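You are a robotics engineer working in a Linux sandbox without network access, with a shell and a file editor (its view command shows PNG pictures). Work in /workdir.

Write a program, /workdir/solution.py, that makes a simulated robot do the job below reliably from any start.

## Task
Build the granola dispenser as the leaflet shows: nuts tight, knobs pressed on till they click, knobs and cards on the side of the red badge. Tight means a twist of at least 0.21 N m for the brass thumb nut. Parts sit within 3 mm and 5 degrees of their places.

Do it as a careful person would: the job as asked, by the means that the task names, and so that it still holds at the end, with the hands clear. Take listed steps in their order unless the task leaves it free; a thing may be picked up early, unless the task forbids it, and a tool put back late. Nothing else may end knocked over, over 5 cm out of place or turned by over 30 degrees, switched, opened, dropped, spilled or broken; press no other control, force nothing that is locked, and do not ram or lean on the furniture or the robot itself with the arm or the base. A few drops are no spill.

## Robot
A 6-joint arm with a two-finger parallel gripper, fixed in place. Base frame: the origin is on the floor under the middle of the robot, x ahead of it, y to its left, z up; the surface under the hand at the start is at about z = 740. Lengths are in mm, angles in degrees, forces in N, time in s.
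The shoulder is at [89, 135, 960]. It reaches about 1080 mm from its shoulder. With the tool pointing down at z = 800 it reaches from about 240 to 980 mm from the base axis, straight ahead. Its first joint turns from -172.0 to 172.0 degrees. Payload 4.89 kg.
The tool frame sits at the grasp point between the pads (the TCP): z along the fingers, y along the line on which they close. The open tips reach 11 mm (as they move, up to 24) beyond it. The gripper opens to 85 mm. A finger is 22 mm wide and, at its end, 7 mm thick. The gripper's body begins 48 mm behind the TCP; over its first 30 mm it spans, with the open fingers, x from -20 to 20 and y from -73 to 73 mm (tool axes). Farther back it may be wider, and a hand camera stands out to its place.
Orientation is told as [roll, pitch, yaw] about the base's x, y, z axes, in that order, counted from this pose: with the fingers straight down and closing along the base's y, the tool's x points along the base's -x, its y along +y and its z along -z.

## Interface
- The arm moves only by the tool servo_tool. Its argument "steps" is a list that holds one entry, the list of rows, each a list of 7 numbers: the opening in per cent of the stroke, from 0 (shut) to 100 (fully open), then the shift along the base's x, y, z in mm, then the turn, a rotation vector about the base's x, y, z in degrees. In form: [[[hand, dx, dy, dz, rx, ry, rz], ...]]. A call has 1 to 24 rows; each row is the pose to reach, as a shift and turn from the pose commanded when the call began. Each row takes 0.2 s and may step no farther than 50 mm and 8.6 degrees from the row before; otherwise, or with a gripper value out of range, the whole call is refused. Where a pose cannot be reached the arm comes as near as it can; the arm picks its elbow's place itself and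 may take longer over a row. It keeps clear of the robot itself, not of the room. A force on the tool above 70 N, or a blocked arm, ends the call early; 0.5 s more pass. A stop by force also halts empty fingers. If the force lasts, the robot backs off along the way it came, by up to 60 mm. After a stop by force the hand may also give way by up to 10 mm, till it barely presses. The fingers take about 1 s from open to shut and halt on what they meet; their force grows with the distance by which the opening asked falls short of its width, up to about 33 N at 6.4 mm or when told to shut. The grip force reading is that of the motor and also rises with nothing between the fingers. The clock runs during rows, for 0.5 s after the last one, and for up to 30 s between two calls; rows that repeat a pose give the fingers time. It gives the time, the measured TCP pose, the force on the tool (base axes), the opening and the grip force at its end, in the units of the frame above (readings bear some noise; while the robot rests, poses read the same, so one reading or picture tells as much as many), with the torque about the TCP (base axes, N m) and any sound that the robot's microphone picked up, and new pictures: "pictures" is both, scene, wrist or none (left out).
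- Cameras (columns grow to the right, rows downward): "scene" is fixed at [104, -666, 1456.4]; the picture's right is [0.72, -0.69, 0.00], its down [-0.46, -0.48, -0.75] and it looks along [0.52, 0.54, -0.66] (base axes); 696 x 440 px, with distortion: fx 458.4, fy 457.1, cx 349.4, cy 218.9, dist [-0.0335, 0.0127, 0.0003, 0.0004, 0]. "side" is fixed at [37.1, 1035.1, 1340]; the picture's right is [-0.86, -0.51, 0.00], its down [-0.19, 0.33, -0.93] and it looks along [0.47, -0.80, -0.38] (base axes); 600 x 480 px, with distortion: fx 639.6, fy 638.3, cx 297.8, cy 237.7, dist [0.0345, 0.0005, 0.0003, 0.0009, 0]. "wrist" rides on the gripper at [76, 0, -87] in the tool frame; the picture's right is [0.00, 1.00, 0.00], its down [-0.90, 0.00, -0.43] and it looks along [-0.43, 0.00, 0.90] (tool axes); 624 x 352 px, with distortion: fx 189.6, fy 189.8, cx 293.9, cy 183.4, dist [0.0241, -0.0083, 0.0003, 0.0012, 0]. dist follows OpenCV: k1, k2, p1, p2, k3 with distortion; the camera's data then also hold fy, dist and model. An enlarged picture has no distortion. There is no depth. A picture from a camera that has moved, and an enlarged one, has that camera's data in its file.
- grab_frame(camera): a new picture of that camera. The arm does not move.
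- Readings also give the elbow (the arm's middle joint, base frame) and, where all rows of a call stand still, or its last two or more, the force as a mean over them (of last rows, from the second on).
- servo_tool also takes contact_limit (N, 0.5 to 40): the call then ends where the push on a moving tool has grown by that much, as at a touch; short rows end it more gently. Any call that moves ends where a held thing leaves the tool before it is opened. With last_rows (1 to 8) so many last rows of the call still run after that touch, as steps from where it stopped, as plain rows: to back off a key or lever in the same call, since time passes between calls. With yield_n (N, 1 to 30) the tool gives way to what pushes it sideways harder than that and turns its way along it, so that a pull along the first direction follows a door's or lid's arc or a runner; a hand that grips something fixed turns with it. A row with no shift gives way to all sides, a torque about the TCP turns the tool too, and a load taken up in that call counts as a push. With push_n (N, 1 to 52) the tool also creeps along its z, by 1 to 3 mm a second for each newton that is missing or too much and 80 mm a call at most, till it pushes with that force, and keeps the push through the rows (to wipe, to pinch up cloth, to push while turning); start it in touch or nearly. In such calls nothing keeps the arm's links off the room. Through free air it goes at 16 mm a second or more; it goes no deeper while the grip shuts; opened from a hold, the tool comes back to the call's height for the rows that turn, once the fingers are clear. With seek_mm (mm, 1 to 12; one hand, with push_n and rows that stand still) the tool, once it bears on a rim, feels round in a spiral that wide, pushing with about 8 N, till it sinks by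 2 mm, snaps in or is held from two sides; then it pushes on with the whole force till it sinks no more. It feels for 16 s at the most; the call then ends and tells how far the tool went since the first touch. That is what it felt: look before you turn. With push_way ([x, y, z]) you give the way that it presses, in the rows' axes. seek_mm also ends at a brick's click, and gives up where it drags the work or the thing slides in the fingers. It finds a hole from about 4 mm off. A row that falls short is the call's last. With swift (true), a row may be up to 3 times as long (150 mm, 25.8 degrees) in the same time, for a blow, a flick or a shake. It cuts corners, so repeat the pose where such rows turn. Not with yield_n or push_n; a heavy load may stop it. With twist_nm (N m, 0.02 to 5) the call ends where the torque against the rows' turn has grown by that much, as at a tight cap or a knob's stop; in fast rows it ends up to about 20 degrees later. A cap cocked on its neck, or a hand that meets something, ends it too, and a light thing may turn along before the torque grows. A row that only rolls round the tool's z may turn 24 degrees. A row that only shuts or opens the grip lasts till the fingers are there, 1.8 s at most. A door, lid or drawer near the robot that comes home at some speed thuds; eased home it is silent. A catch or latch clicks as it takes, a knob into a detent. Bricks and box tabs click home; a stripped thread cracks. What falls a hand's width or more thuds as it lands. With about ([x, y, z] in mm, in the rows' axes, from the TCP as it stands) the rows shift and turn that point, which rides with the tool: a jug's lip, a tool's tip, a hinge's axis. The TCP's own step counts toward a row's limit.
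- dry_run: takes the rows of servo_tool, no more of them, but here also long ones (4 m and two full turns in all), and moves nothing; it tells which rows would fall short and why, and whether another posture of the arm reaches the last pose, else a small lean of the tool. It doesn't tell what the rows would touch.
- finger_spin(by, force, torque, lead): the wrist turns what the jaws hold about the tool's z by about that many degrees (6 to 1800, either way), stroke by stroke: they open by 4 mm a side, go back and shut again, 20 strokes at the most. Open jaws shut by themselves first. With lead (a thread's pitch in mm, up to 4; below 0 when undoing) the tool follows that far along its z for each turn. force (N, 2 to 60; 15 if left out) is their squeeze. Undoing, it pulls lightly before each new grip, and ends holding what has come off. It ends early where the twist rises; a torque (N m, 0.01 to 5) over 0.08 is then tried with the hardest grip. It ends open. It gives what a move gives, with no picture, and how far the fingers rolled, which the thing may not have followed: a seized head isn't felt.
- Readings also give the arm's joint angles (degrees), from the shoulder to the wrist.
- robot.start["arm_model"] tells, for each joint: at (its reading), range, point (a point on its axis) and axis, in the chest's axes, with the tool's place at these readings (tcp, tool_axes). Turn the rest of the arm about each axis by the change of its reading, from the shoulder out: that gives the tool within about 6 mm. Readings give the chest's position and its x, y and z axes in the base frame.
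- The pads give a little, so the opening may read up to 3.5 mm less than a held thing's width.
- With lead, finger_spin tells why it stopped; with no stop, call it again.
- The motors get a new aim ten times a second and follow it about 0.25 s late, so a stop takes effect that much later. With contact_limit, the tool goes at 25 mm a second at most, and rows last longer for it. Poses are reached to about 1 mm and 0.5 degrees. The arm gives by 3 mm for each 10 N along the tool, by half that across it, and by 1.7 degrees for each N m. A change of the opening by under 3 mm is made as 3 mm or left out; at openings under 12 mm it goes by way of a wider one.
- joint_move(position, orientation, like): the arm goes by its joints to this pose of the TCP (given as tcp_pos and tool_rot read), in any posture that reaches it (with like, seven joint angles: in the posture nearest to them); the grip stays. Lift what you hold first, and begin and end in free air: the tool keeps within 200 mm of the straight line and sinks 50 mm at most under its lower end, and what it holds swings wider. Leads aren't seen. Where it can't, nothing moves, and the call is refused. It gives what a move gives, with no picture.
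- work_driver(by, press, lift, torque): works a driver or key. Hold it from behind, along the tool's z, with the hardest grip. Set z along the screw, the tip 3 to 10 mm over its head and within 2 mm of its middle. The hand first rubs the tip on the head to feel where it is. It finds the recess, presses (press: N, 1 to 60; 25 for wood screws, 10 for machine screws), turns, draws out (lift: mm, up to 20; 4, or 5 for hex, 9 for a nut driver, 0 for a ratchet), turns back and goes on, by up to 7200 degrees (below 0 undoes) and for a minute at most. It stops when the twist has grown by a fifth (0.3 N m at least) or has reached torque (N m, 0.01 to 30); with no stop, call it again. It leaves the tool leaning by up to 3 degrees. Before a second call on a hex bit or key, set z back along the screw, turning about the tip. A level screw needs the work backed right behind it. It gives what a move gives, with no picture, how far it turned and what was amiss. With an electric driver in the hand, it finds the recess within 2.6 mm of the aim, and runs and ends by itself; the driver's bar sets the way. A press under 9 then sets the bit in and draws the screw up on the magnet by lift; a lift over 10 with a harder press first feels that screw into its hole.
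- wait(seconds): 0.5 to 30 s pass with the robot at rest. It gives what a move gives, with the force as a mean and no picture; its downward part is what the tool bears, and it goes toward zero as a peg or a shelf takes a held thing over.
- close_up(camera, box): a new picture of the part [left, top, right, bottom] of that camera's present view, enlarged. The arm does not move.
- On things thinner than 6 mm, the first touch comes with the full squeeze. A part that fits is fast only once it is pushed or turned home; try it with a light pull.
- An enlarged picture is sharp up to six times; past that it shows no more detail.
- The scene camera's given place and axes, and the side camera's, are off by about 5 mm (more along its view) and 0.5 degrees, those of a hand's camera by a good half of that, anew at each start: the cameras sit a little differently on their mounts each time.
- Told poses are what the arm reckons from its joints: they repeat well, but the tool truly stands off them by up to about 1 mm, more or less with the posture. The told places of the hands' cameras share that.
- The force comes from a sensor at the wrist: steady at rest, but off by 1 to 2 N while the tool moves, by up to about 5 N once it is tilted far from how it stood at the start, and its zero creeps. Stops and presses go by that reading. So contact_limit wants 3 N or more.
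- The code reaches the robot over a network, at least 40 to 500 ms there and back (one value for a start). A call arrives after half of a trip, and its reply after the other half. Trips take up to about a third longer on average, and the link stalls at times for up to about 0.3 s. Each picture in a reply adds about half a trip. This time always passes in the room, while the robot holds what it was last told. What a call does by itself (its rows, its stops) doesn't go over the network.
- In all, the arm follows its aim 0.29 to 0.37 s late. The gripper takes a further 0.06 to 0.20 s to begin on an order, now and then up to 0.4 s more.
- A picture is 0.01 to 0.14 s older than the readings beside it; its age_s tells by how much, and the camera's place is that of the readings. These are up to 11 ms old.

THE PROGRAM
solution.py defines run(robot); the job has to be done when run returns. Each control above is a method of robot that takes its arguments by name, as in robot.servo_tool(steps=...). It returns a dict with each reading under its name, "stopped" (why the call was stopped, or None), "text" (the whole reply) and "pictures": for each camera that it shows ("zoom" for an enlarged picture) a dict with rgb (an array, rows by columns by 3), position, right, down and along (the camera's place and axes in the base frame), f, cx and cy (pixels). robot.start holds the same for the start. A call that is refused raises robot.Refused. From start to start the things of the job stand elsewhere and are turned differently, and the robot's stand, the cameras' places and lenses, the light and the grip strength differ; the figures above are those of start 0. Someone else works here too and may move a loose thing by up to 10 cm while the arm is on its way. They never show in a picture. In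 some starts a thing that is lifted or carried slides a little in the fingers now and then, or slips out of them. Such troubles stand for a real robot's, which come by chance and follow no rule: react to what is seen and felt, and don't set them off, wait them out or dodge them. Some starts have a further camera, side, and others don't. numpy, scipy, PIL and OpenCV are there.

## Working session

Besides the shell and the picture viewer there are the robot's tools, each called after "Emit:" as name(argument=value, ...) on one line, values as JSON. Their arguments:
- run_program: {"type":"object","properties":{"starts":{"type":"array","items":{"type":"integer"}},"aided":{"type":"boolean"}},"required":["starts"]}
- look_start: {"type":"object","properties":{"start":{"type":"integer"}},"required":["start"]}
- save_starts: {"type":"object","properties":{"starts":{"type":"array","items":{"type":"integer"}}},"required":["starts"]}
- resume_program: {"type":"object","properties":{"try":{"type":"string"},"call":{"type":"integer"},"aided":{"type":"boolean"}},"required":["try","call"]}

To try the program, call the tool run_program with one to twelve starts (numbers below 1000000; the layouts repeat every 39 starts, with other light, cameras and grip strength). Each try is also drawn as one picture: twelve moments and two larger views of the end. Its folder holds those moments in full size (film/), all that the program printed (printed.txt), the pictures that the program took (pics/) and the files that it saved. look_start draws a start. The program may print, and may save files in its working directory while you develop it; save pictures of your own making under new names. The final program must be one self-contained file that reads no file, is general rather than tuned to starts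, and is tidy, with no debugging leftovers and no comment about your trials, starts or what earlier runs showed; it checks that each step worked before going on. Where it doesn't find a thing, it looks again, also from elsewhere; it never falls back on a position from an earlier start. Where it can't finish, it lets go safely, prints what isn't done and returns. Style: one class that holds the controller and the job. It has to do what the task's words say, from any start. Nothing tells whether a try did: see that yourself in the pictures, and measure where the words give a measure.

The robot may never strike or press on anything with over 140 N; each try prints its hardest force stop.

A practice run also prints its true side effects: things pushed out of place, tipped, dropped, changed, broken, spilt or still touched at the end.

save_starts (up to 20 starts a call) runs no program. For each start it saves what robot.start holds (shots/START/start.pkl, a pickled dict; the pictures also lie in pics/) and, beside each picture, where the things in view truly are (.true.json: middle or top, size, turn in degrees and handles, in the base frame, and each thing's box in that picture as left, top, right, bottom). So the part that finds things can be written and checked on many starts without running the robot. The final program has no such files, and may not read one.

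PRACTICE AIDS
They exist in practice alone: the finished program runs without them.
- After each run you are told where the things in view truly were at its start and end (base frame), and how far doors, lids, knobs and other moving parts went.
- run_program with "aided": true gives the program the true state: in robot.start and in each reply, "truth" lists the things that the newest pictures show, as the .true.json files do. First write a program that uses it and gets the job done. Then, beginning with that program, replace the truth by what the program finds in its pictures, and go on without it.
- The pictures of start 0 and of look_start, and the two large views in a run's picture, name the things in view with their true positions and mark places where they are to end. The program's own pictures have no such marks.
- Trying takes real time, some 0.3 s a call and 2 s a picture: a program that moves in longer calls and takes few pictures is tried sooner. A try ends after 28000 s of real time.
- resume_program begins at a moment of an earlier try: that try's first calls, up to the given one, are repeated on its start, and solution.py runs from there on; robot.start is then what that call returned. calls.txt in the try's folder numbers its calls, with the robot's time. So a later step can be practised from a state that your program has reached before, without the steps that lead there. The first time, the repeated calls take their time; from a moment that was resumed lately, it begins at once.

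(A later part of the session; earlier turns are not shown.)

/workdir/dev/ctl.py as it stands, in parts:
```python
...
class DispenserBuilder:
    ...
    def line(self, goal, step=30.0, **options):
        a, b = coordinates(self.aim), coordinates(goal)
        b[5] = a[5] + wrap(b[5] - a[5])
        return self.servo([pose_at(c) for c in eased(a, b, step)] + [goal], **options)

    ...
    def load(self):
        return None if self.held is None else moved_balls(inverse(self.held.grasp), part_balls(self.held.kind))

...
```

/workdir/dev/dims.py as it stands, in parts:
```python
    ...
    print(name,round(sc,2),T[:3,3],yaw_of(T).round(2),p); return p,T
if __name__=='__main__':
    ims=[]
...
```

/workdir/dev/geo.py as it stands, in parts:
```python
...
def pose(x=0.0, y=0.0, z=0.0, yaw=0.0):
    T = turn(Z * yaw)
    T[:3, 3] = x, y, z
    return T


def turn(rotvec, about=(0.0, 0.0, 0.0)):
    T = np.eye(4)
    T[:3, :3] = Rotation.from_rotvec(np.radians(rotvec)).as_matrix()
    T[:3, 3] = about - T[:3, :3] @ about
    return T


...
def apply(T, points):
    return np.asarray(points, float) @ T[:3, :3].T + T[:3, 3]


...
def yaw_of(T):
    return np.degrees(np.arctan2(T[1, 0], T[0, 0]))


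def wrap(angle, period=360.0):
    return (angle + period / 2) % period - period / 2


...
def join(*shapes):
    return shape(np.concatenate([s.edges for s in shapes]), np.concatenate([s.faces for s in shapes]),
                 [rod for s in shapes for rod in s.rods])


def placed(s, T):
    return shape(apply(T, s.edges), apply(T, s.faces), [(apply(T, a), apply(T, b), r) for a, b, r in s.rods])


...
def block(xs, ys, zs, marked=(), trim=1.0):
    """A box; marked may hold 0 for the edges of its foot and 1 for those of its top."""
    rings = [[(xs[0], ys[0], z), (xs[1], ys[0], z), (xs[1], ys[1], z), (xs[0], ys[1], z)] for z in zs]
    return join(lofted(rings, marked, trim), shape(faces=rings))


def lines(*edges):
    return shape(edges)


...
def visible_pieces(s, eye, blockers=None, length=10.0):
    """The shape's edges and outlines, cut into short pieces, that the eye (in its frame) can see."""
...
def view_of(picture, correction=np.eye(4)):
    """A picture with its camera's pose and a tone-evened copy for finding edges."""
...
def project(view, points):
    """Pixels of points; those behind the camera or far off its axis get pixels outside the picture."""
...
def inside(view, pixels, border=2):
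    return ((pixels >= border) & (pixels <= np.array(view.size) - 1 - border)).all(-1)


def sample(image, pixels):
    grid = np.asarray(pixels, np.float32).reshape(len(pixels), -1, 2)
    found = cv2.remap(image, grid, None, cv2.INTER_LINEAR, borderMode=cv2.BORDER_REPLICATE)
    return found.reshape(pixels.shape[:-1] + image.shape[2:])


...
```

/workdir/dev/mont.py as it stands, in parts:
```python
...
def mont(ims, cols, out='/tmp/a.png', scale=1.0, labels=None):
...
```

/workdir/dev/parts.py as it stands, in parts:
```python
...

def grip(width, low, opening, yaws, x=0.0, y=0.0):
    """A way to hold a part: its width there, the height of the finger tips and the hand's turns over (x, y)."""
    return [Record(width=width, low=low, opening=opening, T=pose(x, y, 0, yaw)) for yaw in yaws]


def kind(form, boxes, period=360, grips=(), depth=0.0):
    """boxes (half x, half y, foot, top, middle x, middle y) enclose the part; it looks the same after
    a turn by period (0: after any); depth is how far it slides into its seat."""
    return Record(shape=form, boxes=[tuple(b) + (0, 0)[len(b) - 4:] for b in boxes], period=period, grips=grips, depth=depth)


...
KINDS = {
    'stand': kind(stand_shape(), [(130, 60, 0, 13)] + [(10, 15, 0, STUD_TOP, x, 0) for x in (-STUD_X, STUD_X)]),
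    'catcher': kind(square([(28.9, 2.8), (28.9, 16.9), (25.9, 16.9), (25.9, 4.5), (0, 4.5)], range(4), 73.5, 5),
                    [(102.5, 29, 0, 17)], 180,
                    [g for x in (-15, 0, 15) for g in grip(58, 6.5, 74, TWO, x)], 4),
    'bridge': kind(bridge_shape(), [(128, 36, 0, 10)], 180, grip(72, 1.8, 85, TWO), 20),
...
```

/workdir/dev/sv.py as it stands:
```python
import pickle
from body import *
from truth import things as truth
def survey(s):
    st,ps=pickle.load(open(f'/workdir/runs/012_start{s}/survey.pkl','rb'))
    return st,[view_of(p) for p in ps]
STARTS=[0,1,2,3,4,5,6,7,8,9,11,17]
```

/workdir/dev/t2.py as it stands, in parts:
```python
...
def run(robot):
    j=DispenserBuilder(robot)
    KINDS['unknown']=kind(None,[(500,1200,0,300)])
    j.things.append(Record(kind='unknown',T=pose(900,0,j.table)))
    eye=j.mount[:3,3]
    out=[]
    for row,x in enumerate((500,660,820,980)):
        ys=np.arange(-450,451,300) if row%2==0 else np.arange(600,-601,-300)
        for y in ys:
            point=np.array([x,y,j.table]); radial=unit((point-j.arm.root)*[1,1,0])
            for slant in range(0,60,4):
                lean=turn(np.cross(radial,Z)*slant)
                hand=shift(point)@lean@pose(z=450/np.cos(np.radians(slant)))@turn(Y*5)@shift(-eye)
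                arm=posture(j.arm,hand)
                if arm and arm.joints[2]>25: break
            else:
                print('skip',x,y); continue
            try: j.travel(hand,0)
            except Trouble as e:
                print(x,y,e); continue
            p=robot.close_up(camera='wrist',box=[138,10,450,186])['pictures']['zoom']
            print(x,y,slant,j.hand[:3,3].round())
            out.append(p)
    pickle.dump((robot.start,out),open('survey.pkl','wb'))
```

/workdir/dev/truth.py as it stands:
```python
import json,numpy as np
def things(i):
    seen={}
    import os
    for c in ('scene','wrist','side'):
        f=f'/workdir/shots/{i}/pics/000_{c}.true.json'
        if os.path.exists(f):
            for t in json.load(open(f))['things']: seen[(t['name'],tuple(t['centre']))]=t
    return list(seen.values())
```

View /tmp/a.png

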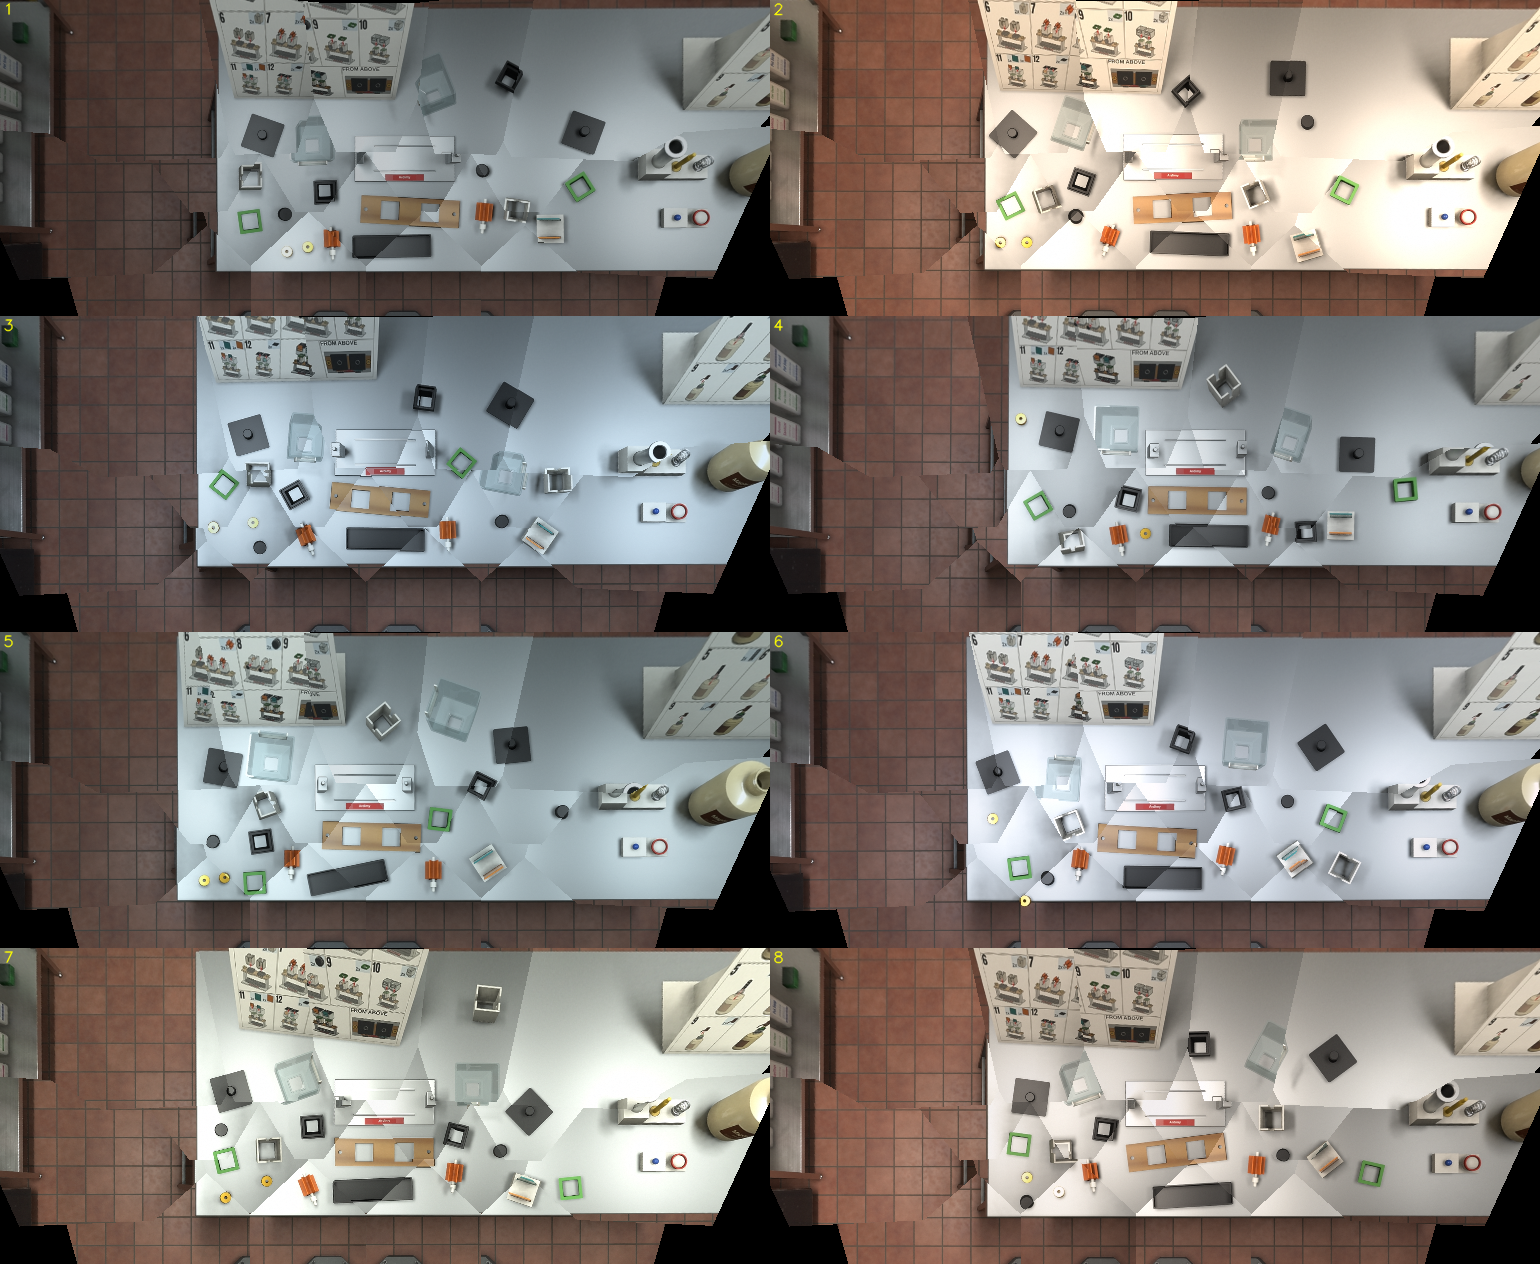

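View /tmp/b.png

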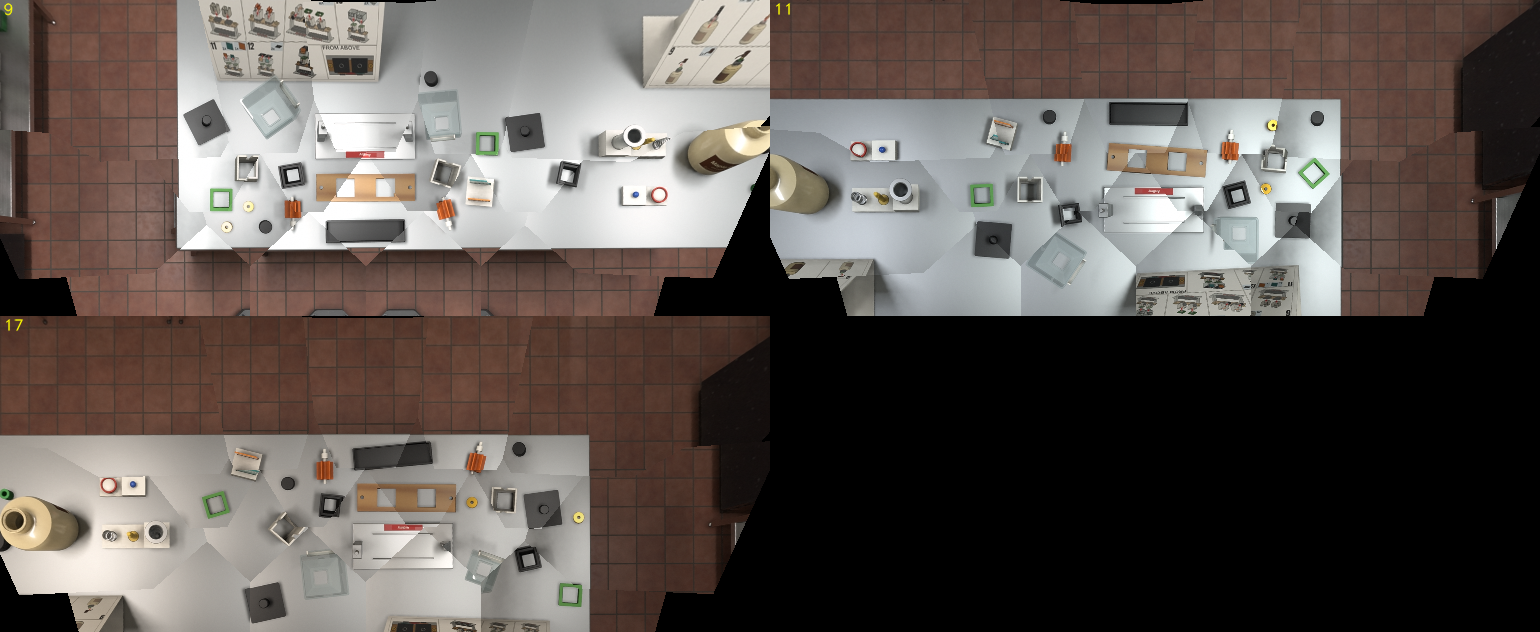

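```bash
cd /workdir/dev; cat > leaf.py <<'E'
from sv import *; from mont import mont
from scipy.optimize import minimize
st,vs=survey(0); C=pickle.load(open('C0.pkl','rb'))
for v in vs: v.T=v.told@C
w=view_of(st['pictures']['wrist'],C); sc=view_of(st['pictures']['scene']); sd=view_of(st['pictures']['side'])
def plane(p):
    return pose(p[0],131,740,p[1])@turn(X*p[2])
def rect(v,T,u=(-250,250),h=(-20,330),res=1.):
    U,H=np.meshgrid(np.arange(*u,res),np.arange(h[1],h[0],-res))
    P=apply(T,np.stack([U,H,0*U],-1)); uv=project(v,P); ok=inside(v,uv)
    return sample(v.rgb,uv)*ok[...,None],ok
def cost(p):
    R=[rect(vs[i],plane(p),(-200,200),(10,200),2) for i in(10,11,12,13,14,15)]
    G=[cv2.GaussianBlur(r.mean(2).astype(np.float32),(0,0),1)-cv2.GaussianBlur(r.mean(2).astype(np.float32),(0,0),4) for r,_ in R]; M=[cv2.erode(o.astype(np.uint8),np.ones((17,17)))>0 for _,o in R]
    a=b=c=0
    for i in range(6):
        for j in range(i):
            m=M[i]&M[j]; a+=(G[i]*G[j])[m].sum(); b+=(G[i]**2)[m].sum(); c+=(G[j]**2)[m].sum()
    return -a/np.sqrt(b*c)
r=minimize(cost,[932,-90.8,68],method='Nelder-Mead',options=dict(initial_simplex=np.array([932,-90.8,68])+np.vstack([np.zeros(3),np.diag([4,1,2])])));print(r.x,r.fun)
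T=plane(r.x)
ims=[]
for v in (vs[14],vs[15],sc,sd):
    im=rect(v,T,res=.66)[0].astype(np.uint8)
    for g in range(-250,251,50): cv2.putText(im,str(g),(int((g+250)/.66),520),0,.4,(255,0,0)); cv2.line(im,(int((g+250)/.66),495),(int((g+250)/.66),510),(255,0,0))
    for g in range(0,331,25): cv2.putText(im,str(g),(2,int((330-g)/.66)),0,.4,(255,0,0)); cv2.line(im,(25,int((330-g)/.66)),(50,int((330-g)/.66)),(255,0,0))
    ims.append(im)
mont(ims,2)
E
python3 leaf.py
```

```text
[900.29035237 -87.85520299  59.71898314] -0.9381157755851746
```

View /tmp/a.png

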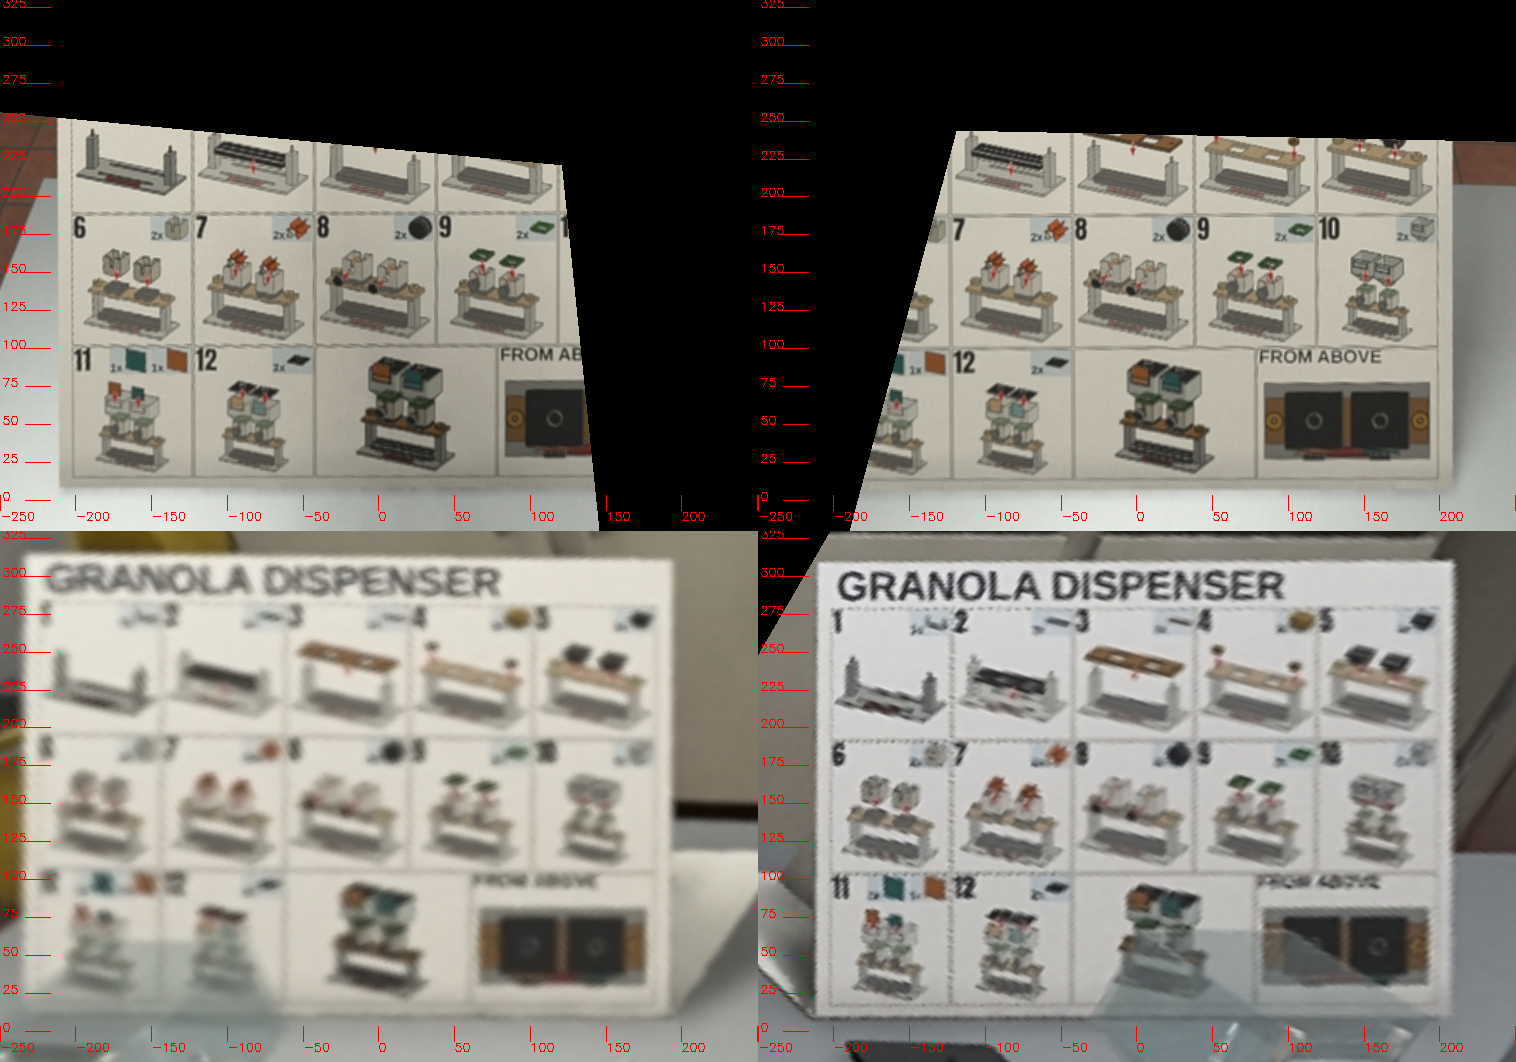

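```bash
cd /workdir/dev; python3 - <<'E'
s=open('parts.py').read()
s=s.replace('''def grip(width''','''def leaflet_shape():
    sheet = block((-210, 210), (0, 300), (-1, 0), (1,), 3)
    panels = lines(*[[(-200, y, 0), (200, y, 0)] for y in (93, 180, 268)],
                   *[[(x, 6 if x < 0 or x > 200 else 93, 0), (x, 268, 0)] for x in np.linspace(-200.5, 200.5, 6)])
    return placed(join(sheet, panels), pose(z=7.8) @ turn(X * 60))


def grip(width''')
s=s.replace('''    'catcher': kind(''','''    'leaflet': kind(leaflet_shape(), [(213, 115 - y / 2, 0, min(270, 36 + 1.73 * y), 0, 112 + y / 2) for y in range(0, 150, 15)]),
    'catcher': kind(''')
open('parts.py','w').write(s)
E
cat > find.py <<'E'
from body import *


# ---------------------------------------------------------------- finding things on the table

CELL, LAYER, BINS = 2.5, 4.0, 8


def edge_rays(view):
    """For each pixel on an edge: its ray, the ray one pixel further along the edge, and how clear the edge is."""
    grey = view.tone.mean(2, keepdims=True)
    planes = np.dstack([grey, view.tone - grey])
    gx, gy = (cv2.Sobel(planes, -1, *order) / 8 for order in ((1, 0), (0, 1)))
    xx, xy, yy = (gx * gx).sum(2), (gx * gy).sum(2), (gy * gy).sum(2)
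    slope, angle = np.sqrt(xx + yy), np.arctan2(2 * xy, xx - yy) / 2
    pixels = np.dstack(np.meshgrid(np.arange(view.size[0]), np.arange(view.size[1])))
    across = np.dstack([np.cos(angle), np.sin(angle)])
    floor = 0.6 + 2.5 * np.percentile(slope, 30)
    keep = (slope > 0.6 * floor) & (slope >= sample(slope, pixels + across)) & (slope >= sample(slope, pixels - across))
    order = np.argsort(slope[keep])
    slope, pixels, across = slope[keep][order], pixels[keep][order], across[keep][order]
    return rays_of(view, pixels), rays_of(view, pixels + across @ [[0, 1], [-1, 0]]), slope ** 2 / (slope ** 2 + floor ** 2)


def rays_of(view, pixels):
    return np.c_[(pixels - view.c) / view.f, np.ones(len(pixels))] @ view.T[:3, :3].T


def landing(view, rays, height):
    """Where these rays meet the level at that height."""
    return view.T[:2, 3] + rays[:, :2] * (height - view.T[2, 3]) / np.minimum(rays[:, 2:], -0.05)


def edge_layer(views, rays, height, corner, size):
    """A plan of the level at this height: for each direction, how well the views agree on an edge in each cell."""
    total, count = np.zeros((*size, BINS), np.float32), np.zeros(size, np.float32)
    for view, (first, second, strength) in zip(views, rays):
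        frame = (landing(view, rays_of(view, np.array([(0, 0), (1, 0), (1, 1), (0, 1)]) * view.size), height) - corner) / CELL
        low, high = (np.clip(end, 0, size).astype(int) for end in (frame.min(0), frame.max(0)))
        if (high - low).min() < 3:
            continue
        seen = cv2.fillConvexPoly(np.zeros(high - low, np.float32), np.int32(frame - low)[:, ::-1].copy(), 1)
        at = landing(view, first, height)
        along = landing(view, second, height) - at
        cell = np.rint((at - corner) / CELL).astype(int) - low
        keep = ((cell >= 0) & (cell < high - low)).all(1)
        direction = np.arctan2(along[keep, 1], along[keep, 0]) * BINS / np.pi
        marks = np.zeros((*seen.shape, BINS), np.float32)
        for step in (-0.3, 0.3):
            marks[(*cell[keep].T, np.rint(direction + step).astype(int) % BINS)] = strength[keep]
        window = np.s_[low[0]:high[0], low[1]:high[1]]
        total[window] += 0.35 * marks + 0.65 * cv2.dilate(marks, np.ones((3, 3)))
        count[window] += seen
    total /= np.maximum(count, min(len(views), 1.5))[..., None]
    total -= cv2.blur(total.mean(2), (5, 5))[..., None]
    return np.ascontiguousarray((100 * total).astype(np.int16).transpose(2, 0, 1))


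def template(s):
    """Points (x, y, z, direction) on the shape's level edges as seen from above."""
    pieces = visible_pieces(s, Z * 3000, length=6)
    pieces = pieces[abs(pieces[:, 1, 2] - pieces[:, 0, 2]) < 0.5]
    pieces = pieces[np.linspace(0, len(pieces) - 1, min(len(pieces), 72)).astype(int)]
    along = pieces[:, 1] - pieces[:, 0]
    return np.c_[pieces.mean(1), np.arctan2(along[:, 1], along[:, 0])]


def candidates(name, layer, corner, size, count):
    """The places and turns (x, y, yaw) at which the plans best show a thing of this kind."""
    points, period = template(KINDS[name].shape), KINDS[name].period
    radius = np.linalg.norm(points[:, :2], axis=1).max()
    yaws = np.arange(0, period or 1, np.degrees(1.3 * CELL / radius))
    best, which = np.zeros(size, np.int16), np.zeros(size, np.int16)
    for index, yaw in enumerate(yaws):
        total = np.zeros(size, np.int16)
        steps = np.rint(apply(pose(yaw=yaw), points[:, :3])[:, :2] / CELL).astype(int)
        for (i, j), (_, _, z, direction) in zip(steps, points):
            plan = layer(round(z / LAYER) * LAYER)[round((direction + np.radians(yaw)) * BINS / np.pi) % BINS]
            total[max(0, -i):size[0] - max(0, i), max(0, -j):size[1] - max(0, j)] += \
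                plan[max(0, i):size[0] + min(0, i), max(0, j):size[1] + min(0, j)]
        which[total > best] = index
        np.maximum(best, total, out=best)
    peaks = np.argwhere((best == cv2.dilate(best, np.ones((9, 9)))) & (best > 12 * len(points)))
    peaks = peaks[np.argsort(-best[tuple(peaks.T)])[:count]]
    return [(*(corner + CELL * peak), yaws[which[tuple(peak)]], best[tuple(peak)] / 100 / len(points)) for peak in peaks]
E
cat > ft.py <<'E'
import sys,time,functools
from sv import *; from find import *
np.set_printoptions(precision=2,suppress=True,linewidth=170)
NAMES={'crumb catcher':'catcher','wooden bridge':'bridge','dispenser chute':'chute','wheel housing':'housing','hopper seal':'seal','clear hopper':'hopper','hopper lid':'lid','paddle wheel':'wheel','orange granola card':'card','teal muesli card':'card'}
def true(s):
    out=[]
    for t in truth(s):
        k=NAMES.get(t['name'])
        if not k: continue
        T=pose(*t['centre'][:2],740,t.get('yaw',t.get('turn',0)))@pose(y={'hopper':4,'wheel':11}.get(k,0)); out.append((k,T))
    return out
if __name__=='__main__':
  for s in eval(sys.argv[1]):
    st,vs=survey(s); t0=time.time()
    corner=np.array([380.,-820]); size=(310,656)
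    rays=[edge_rays(v) for v in vs]
    layer=functools.cache(lambda z:edge_layer(vs,rays,740+z,corner,size))
    tr=true(s); print('start',s)
    for name in KINDS:
        if name=='card': continue
        c=candidates(name,layer,corner,size,5)
        def tag(x,y,yaw):
            for k,T in tr:
                if np.hypot(x-T[0,3],y-T[1,3])<10: return ('*' if abs(wrap(yaw-yaw_of(T),KINDS[k].period))<8 else '?') if k==name else k[:3]
            return ''
        print('%8s %4.1fs'%(name,time.time()-t0),'  '.join('%.2f(%d,%d,%d)%s'%(sc,x,y,yaw,tag(x,y,yaw)) for x,y,yaw,sc in c))
E
python3 -c "
from truth import things; print(things(0)[0])"; python3 ft.py "[0,2]"
```

```text
{'name': 'crumb catcher', 'centre': [520.0, -50.0, 748.0], 'size': [205.0, 58.0, 17.0], 'yaw': -90.0, 'tilt': 0, 'foot_top_z': [740.0, 757.0], 'box': [326, 262, 393, 314]}
start 0
   stand  1.4s 0.70(745,-47,269)  0.43(512,-25,89)  0.42(512,-40,89)  0.42(512,-37,89)  0.41(512,-57,89)
 leaflet  2.6s 0.33(905,157,272)  0.32(905,132,272)  0.31(905,102,272)  0.31(402,0,269)  0.30(402,-115,269)
 catcher  3.0s 0.67(517,-47,89)*  0.49(657,-70,89)  0.47(657,-52,89)  0.46(427,-322,90)  0.45(657,-20,89)
  bridge  3.4s 0.71(607,-47,88)*  0.37(605,-150,88)  0.36(610,55,88)  0.34(607,-97,88)  0.33(607,5,88)
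     nut  3.4s 0.53(612,365,0)  0.52(455,145,0)  0.31(820,302,0)lid  0.28(537,-502,0)  0.27(745,-432,0)lid
   chute  3.5s 0.61(695,137,10)*  0.58(665,-232,55)*  0.42(685,372,20)sea  0.40(585,-732,0)  0.39(532,-342,80)sea
 housing  3.7s 0.50(660,227,93)*  0.45(685,375,19)sea  0.44(935,-422,4)*  0.43(695,130,4)chu  0.39(430,285,177)
   wheel  4.0s 0.60(547,-230,261)*  0.57(555,145,281)*  0.47(695,-5,0)  0.47(702,-52,185)  0.44(567,-97,357)
    knob  4.0s 0.55(542,232,0)  0.55(537,-502,0)  0.38(612,365,0)  0.33(590,-805,0)  0.31(817,302,0)lid
    seal  4.1s 0.69(685,375,20)*  0.64(532,-342,80)*  0.51(695,130,10)chu  0.49(667,-232,50)chu  0.45(602,-95,0)
  hopper  4.6s 0.53(807,167,93)?  0.52(802,-272,31)?  0.31(602,-95,90)  0.31(730,-40,90)  0.30(727,-22,90)
  holder  4.6s 0.57(622,-362,92)  0.52(720,685,0)  0.50(720,755,0)  0.48(720,662,0)  0.48(442,485,0)
     lid  4.7s 0.65(817,302,0)*  0.61(745,-427,82)*  0.27(497,7,0)  0.25(610,365,15)  0.25(730,-42,0)
start 2
   stand  1.3s 0.70(792,-95,270)  0.36(562,-152,89)  0.36(565,-132,91)  0.36(562,-165,89)  0.36(562,-117,89)
 leaflet  2.6s 0.38(725,785,180)  0.37(750,785,180)  0.35(780,785,180)  0.35(792,782,179)  0.34(840,782,179)
 catcher  3.0s 0.68(567,-140,87)*  0.42(652,-150,92)  0.41(670,-147,92)  0.40(725,-130,92)  0.40(990,30,89)
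  bridge  3.3s 0.67(660,-120,93)*  0.36(662,-170,93)  0.35(667,-222,94)  0.34(657,-70,93)  0.34(657,-17,91)
     nut  3.4s 0.49(572,282,0)  0.48(570,352,0)  0.33(855,317,0)lid  0.28(640,155,0)  0.25(885,-447,0)
   chute  3.5s 0.64(730,140,75)*  0.58(955,-130,45)*  0.51(702,-535,65)  0.40(665,325,25)sea  0.37(682,240,20)hou
 housing  3.7s 0.49(685,232,113)*  0.48(695,-312,113)*  0.48(665,325,24)sea  0.43(727,147,162)  0.43(727,135,162)chu
   wheel  4.0s 0.59(587,67,247)*  0.55(592,-300,278)*  0.52(742,-80,0)  0.51(742,-62,0)  0.47(955,10,175)
    knob  4.0s 0.52(640,157,0)  0.50(882,-445,0)  0.41(570,352,0)  0.39(570,282,0)  0.36(852,320,0)lid
    seal  4.1s 0.67(665,325,25)*  0.65(707,-542,65)*  0.52(730,145,70)chu  0.48(960,-130,40)chu  0.42(657,-70,5)
  hopper  4.5s 0.55(822,-310,0)?  0.53(862,165,71)?  0.30(780,-82,90)  0.30(780,-97,90)  0.29(777,-115,90)
  holder  4.6s 0.57(460,-10,0)  0.54(460,12,0)  0.52(562,-442,104)  0.50(460,182,0)  0.50(737,662,0)
     lid  4.7s 0.65(852,317,50)*  0.52(997,-395,88)*  0.25(827,-315,88)hop  0.25(777,-90,0)  0.25(807,-87,88)
```

```bash
cd /workdir/dev; python3 - <<'E'
s=open('find.py').read()
a=s.index('def edge_rays'); b=s.index('def rays_of')
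s=s[:a]+'''def slopes(view):
    """How fast and in which direction the picture changes at each pixel, and what its grain accounts for."""
    grey = view.tone.mean(2, keepdims=True)
    planes = np.dstack([grey, view.tone - grey])
    gx, gy = (cv2.Sobel(planes, -1, *order) / 8 for order in ((1, 0), (0, 1)))
    xx, xy, yy = (gx * gx).sum(2), (gx * gy).sum(2), (gy * gy).sum(2)
    slope = np.sqrt(xx + yy)
    return slope, np.arctan2(2 * xy, xx - yy) / 2, 0.6 + 2.5 * np.percentile(slope, 30)


def edge_rays(view):
    """For each pixel on an edge: its ray, the ray one pixel further along the edge, and how clear the edge is."""
    slope, angle, floor = slopes(view)
    pixels = np.dstack(np.meshgrid(np.arange(view.size[0]), np.arange(view.size[1])))
    across = np.dstack([np.cos(angle), np.sin(angle)])
    keep = (slope > 0.6 * floor) & (slope >= sample(slope, pixels + across)) & (slope >= sample(slope, pixels - across))
    order = np.argsort(slope[keep])
    slope, pixels, across = slope[keep][order], pixels[keep][order], across[keep][order]
    return rays_of(view, pixels), rays_of(view, pixels + across @ [[0, 1], [-1, 0]]), slope ** 2 / (slope ** 2 + floor ** 2)


'''+s[b:]
s+='''

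def tint_of(rgb):
    """Colours as logarithms: brightness, red over green and green over blue."""
    return np.log(np.asarray(rgb, np.float32) + 8) @ np.array([[1 / 3, 1, 0], [1 / 3, -1, 1], [1 / 3, 0, -1]], np.float32)


def bare_masks(views):
    """For each view, where it shows bare table: wide smooth stretches of the commonest light colour."""
    tints = [tint_of(cv2.blur(view.rgb, (5, 5))) for view in views]
    some = np.vstack([tint[::8, ::8].reshape(-1, 3) for tint in tints])
    table = np.median(some[some[:, 0] >= np.percentile(some[:, 0], 55)], axis=0)
    masks = []
    for view, tint in zip(views, tints):
        slope, _, floor = slopes(view)
        plain = (slope < floor) & ((abs(tint - table)[..., 1:].max(2) < 0.1) | (view.rgb.max(2) > 250))
        _, label, stats, _ = cv2.connectedComponentsWithStats(cv2.erode(np.uint8(plain), np.ones((3, 3))), connectivity=4)
        masks.append(cv2.dilate(np.uint8((label > 0) & (stats[label, cv2.CC_STAT_AREA] > 5000)), np.ones((5, 5))))
    return masks
'''
open('find.py','w').write(s)
E
python3 - <<'E'
from sv import *; from find import *; from mont import mont
ims=[]
for s in (0,1,2,4,7,9,11,17):
    st,vs=survey(s); M=bare_masks(vs)
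    xs=np.arange(1200,380,-2.6); ys=np.arange(950,-1050,-2.6)
    H=np.zeros((len(xs),len(ys))); occ=np.ones(H.shape,bool)
    for z in range(0,300,20):
        P=np.stack([*np.meshgrid(xs,ys,indexing='ij'),np.full(H.shape,740+z)],-1)
        b=np.zeros(H.shape); n=np.zeros(H.shape)
        for v,m in zip(vs,M):
            uv=project(v,P); ok=inside(v,uv); b+=ok*sample(m,uv); n+=ok
        occ&=~(b>=np.clip(n,1,1 if z else 1)); H[occ]=z+20
    ims.append(cv2.applyColorMap(np.uint8(H*.85),cv2.COLORMAP_JET)[...,::-1]*(H>0)[...,None])
mont(ims,2)
E
```

```text
(no output)
```

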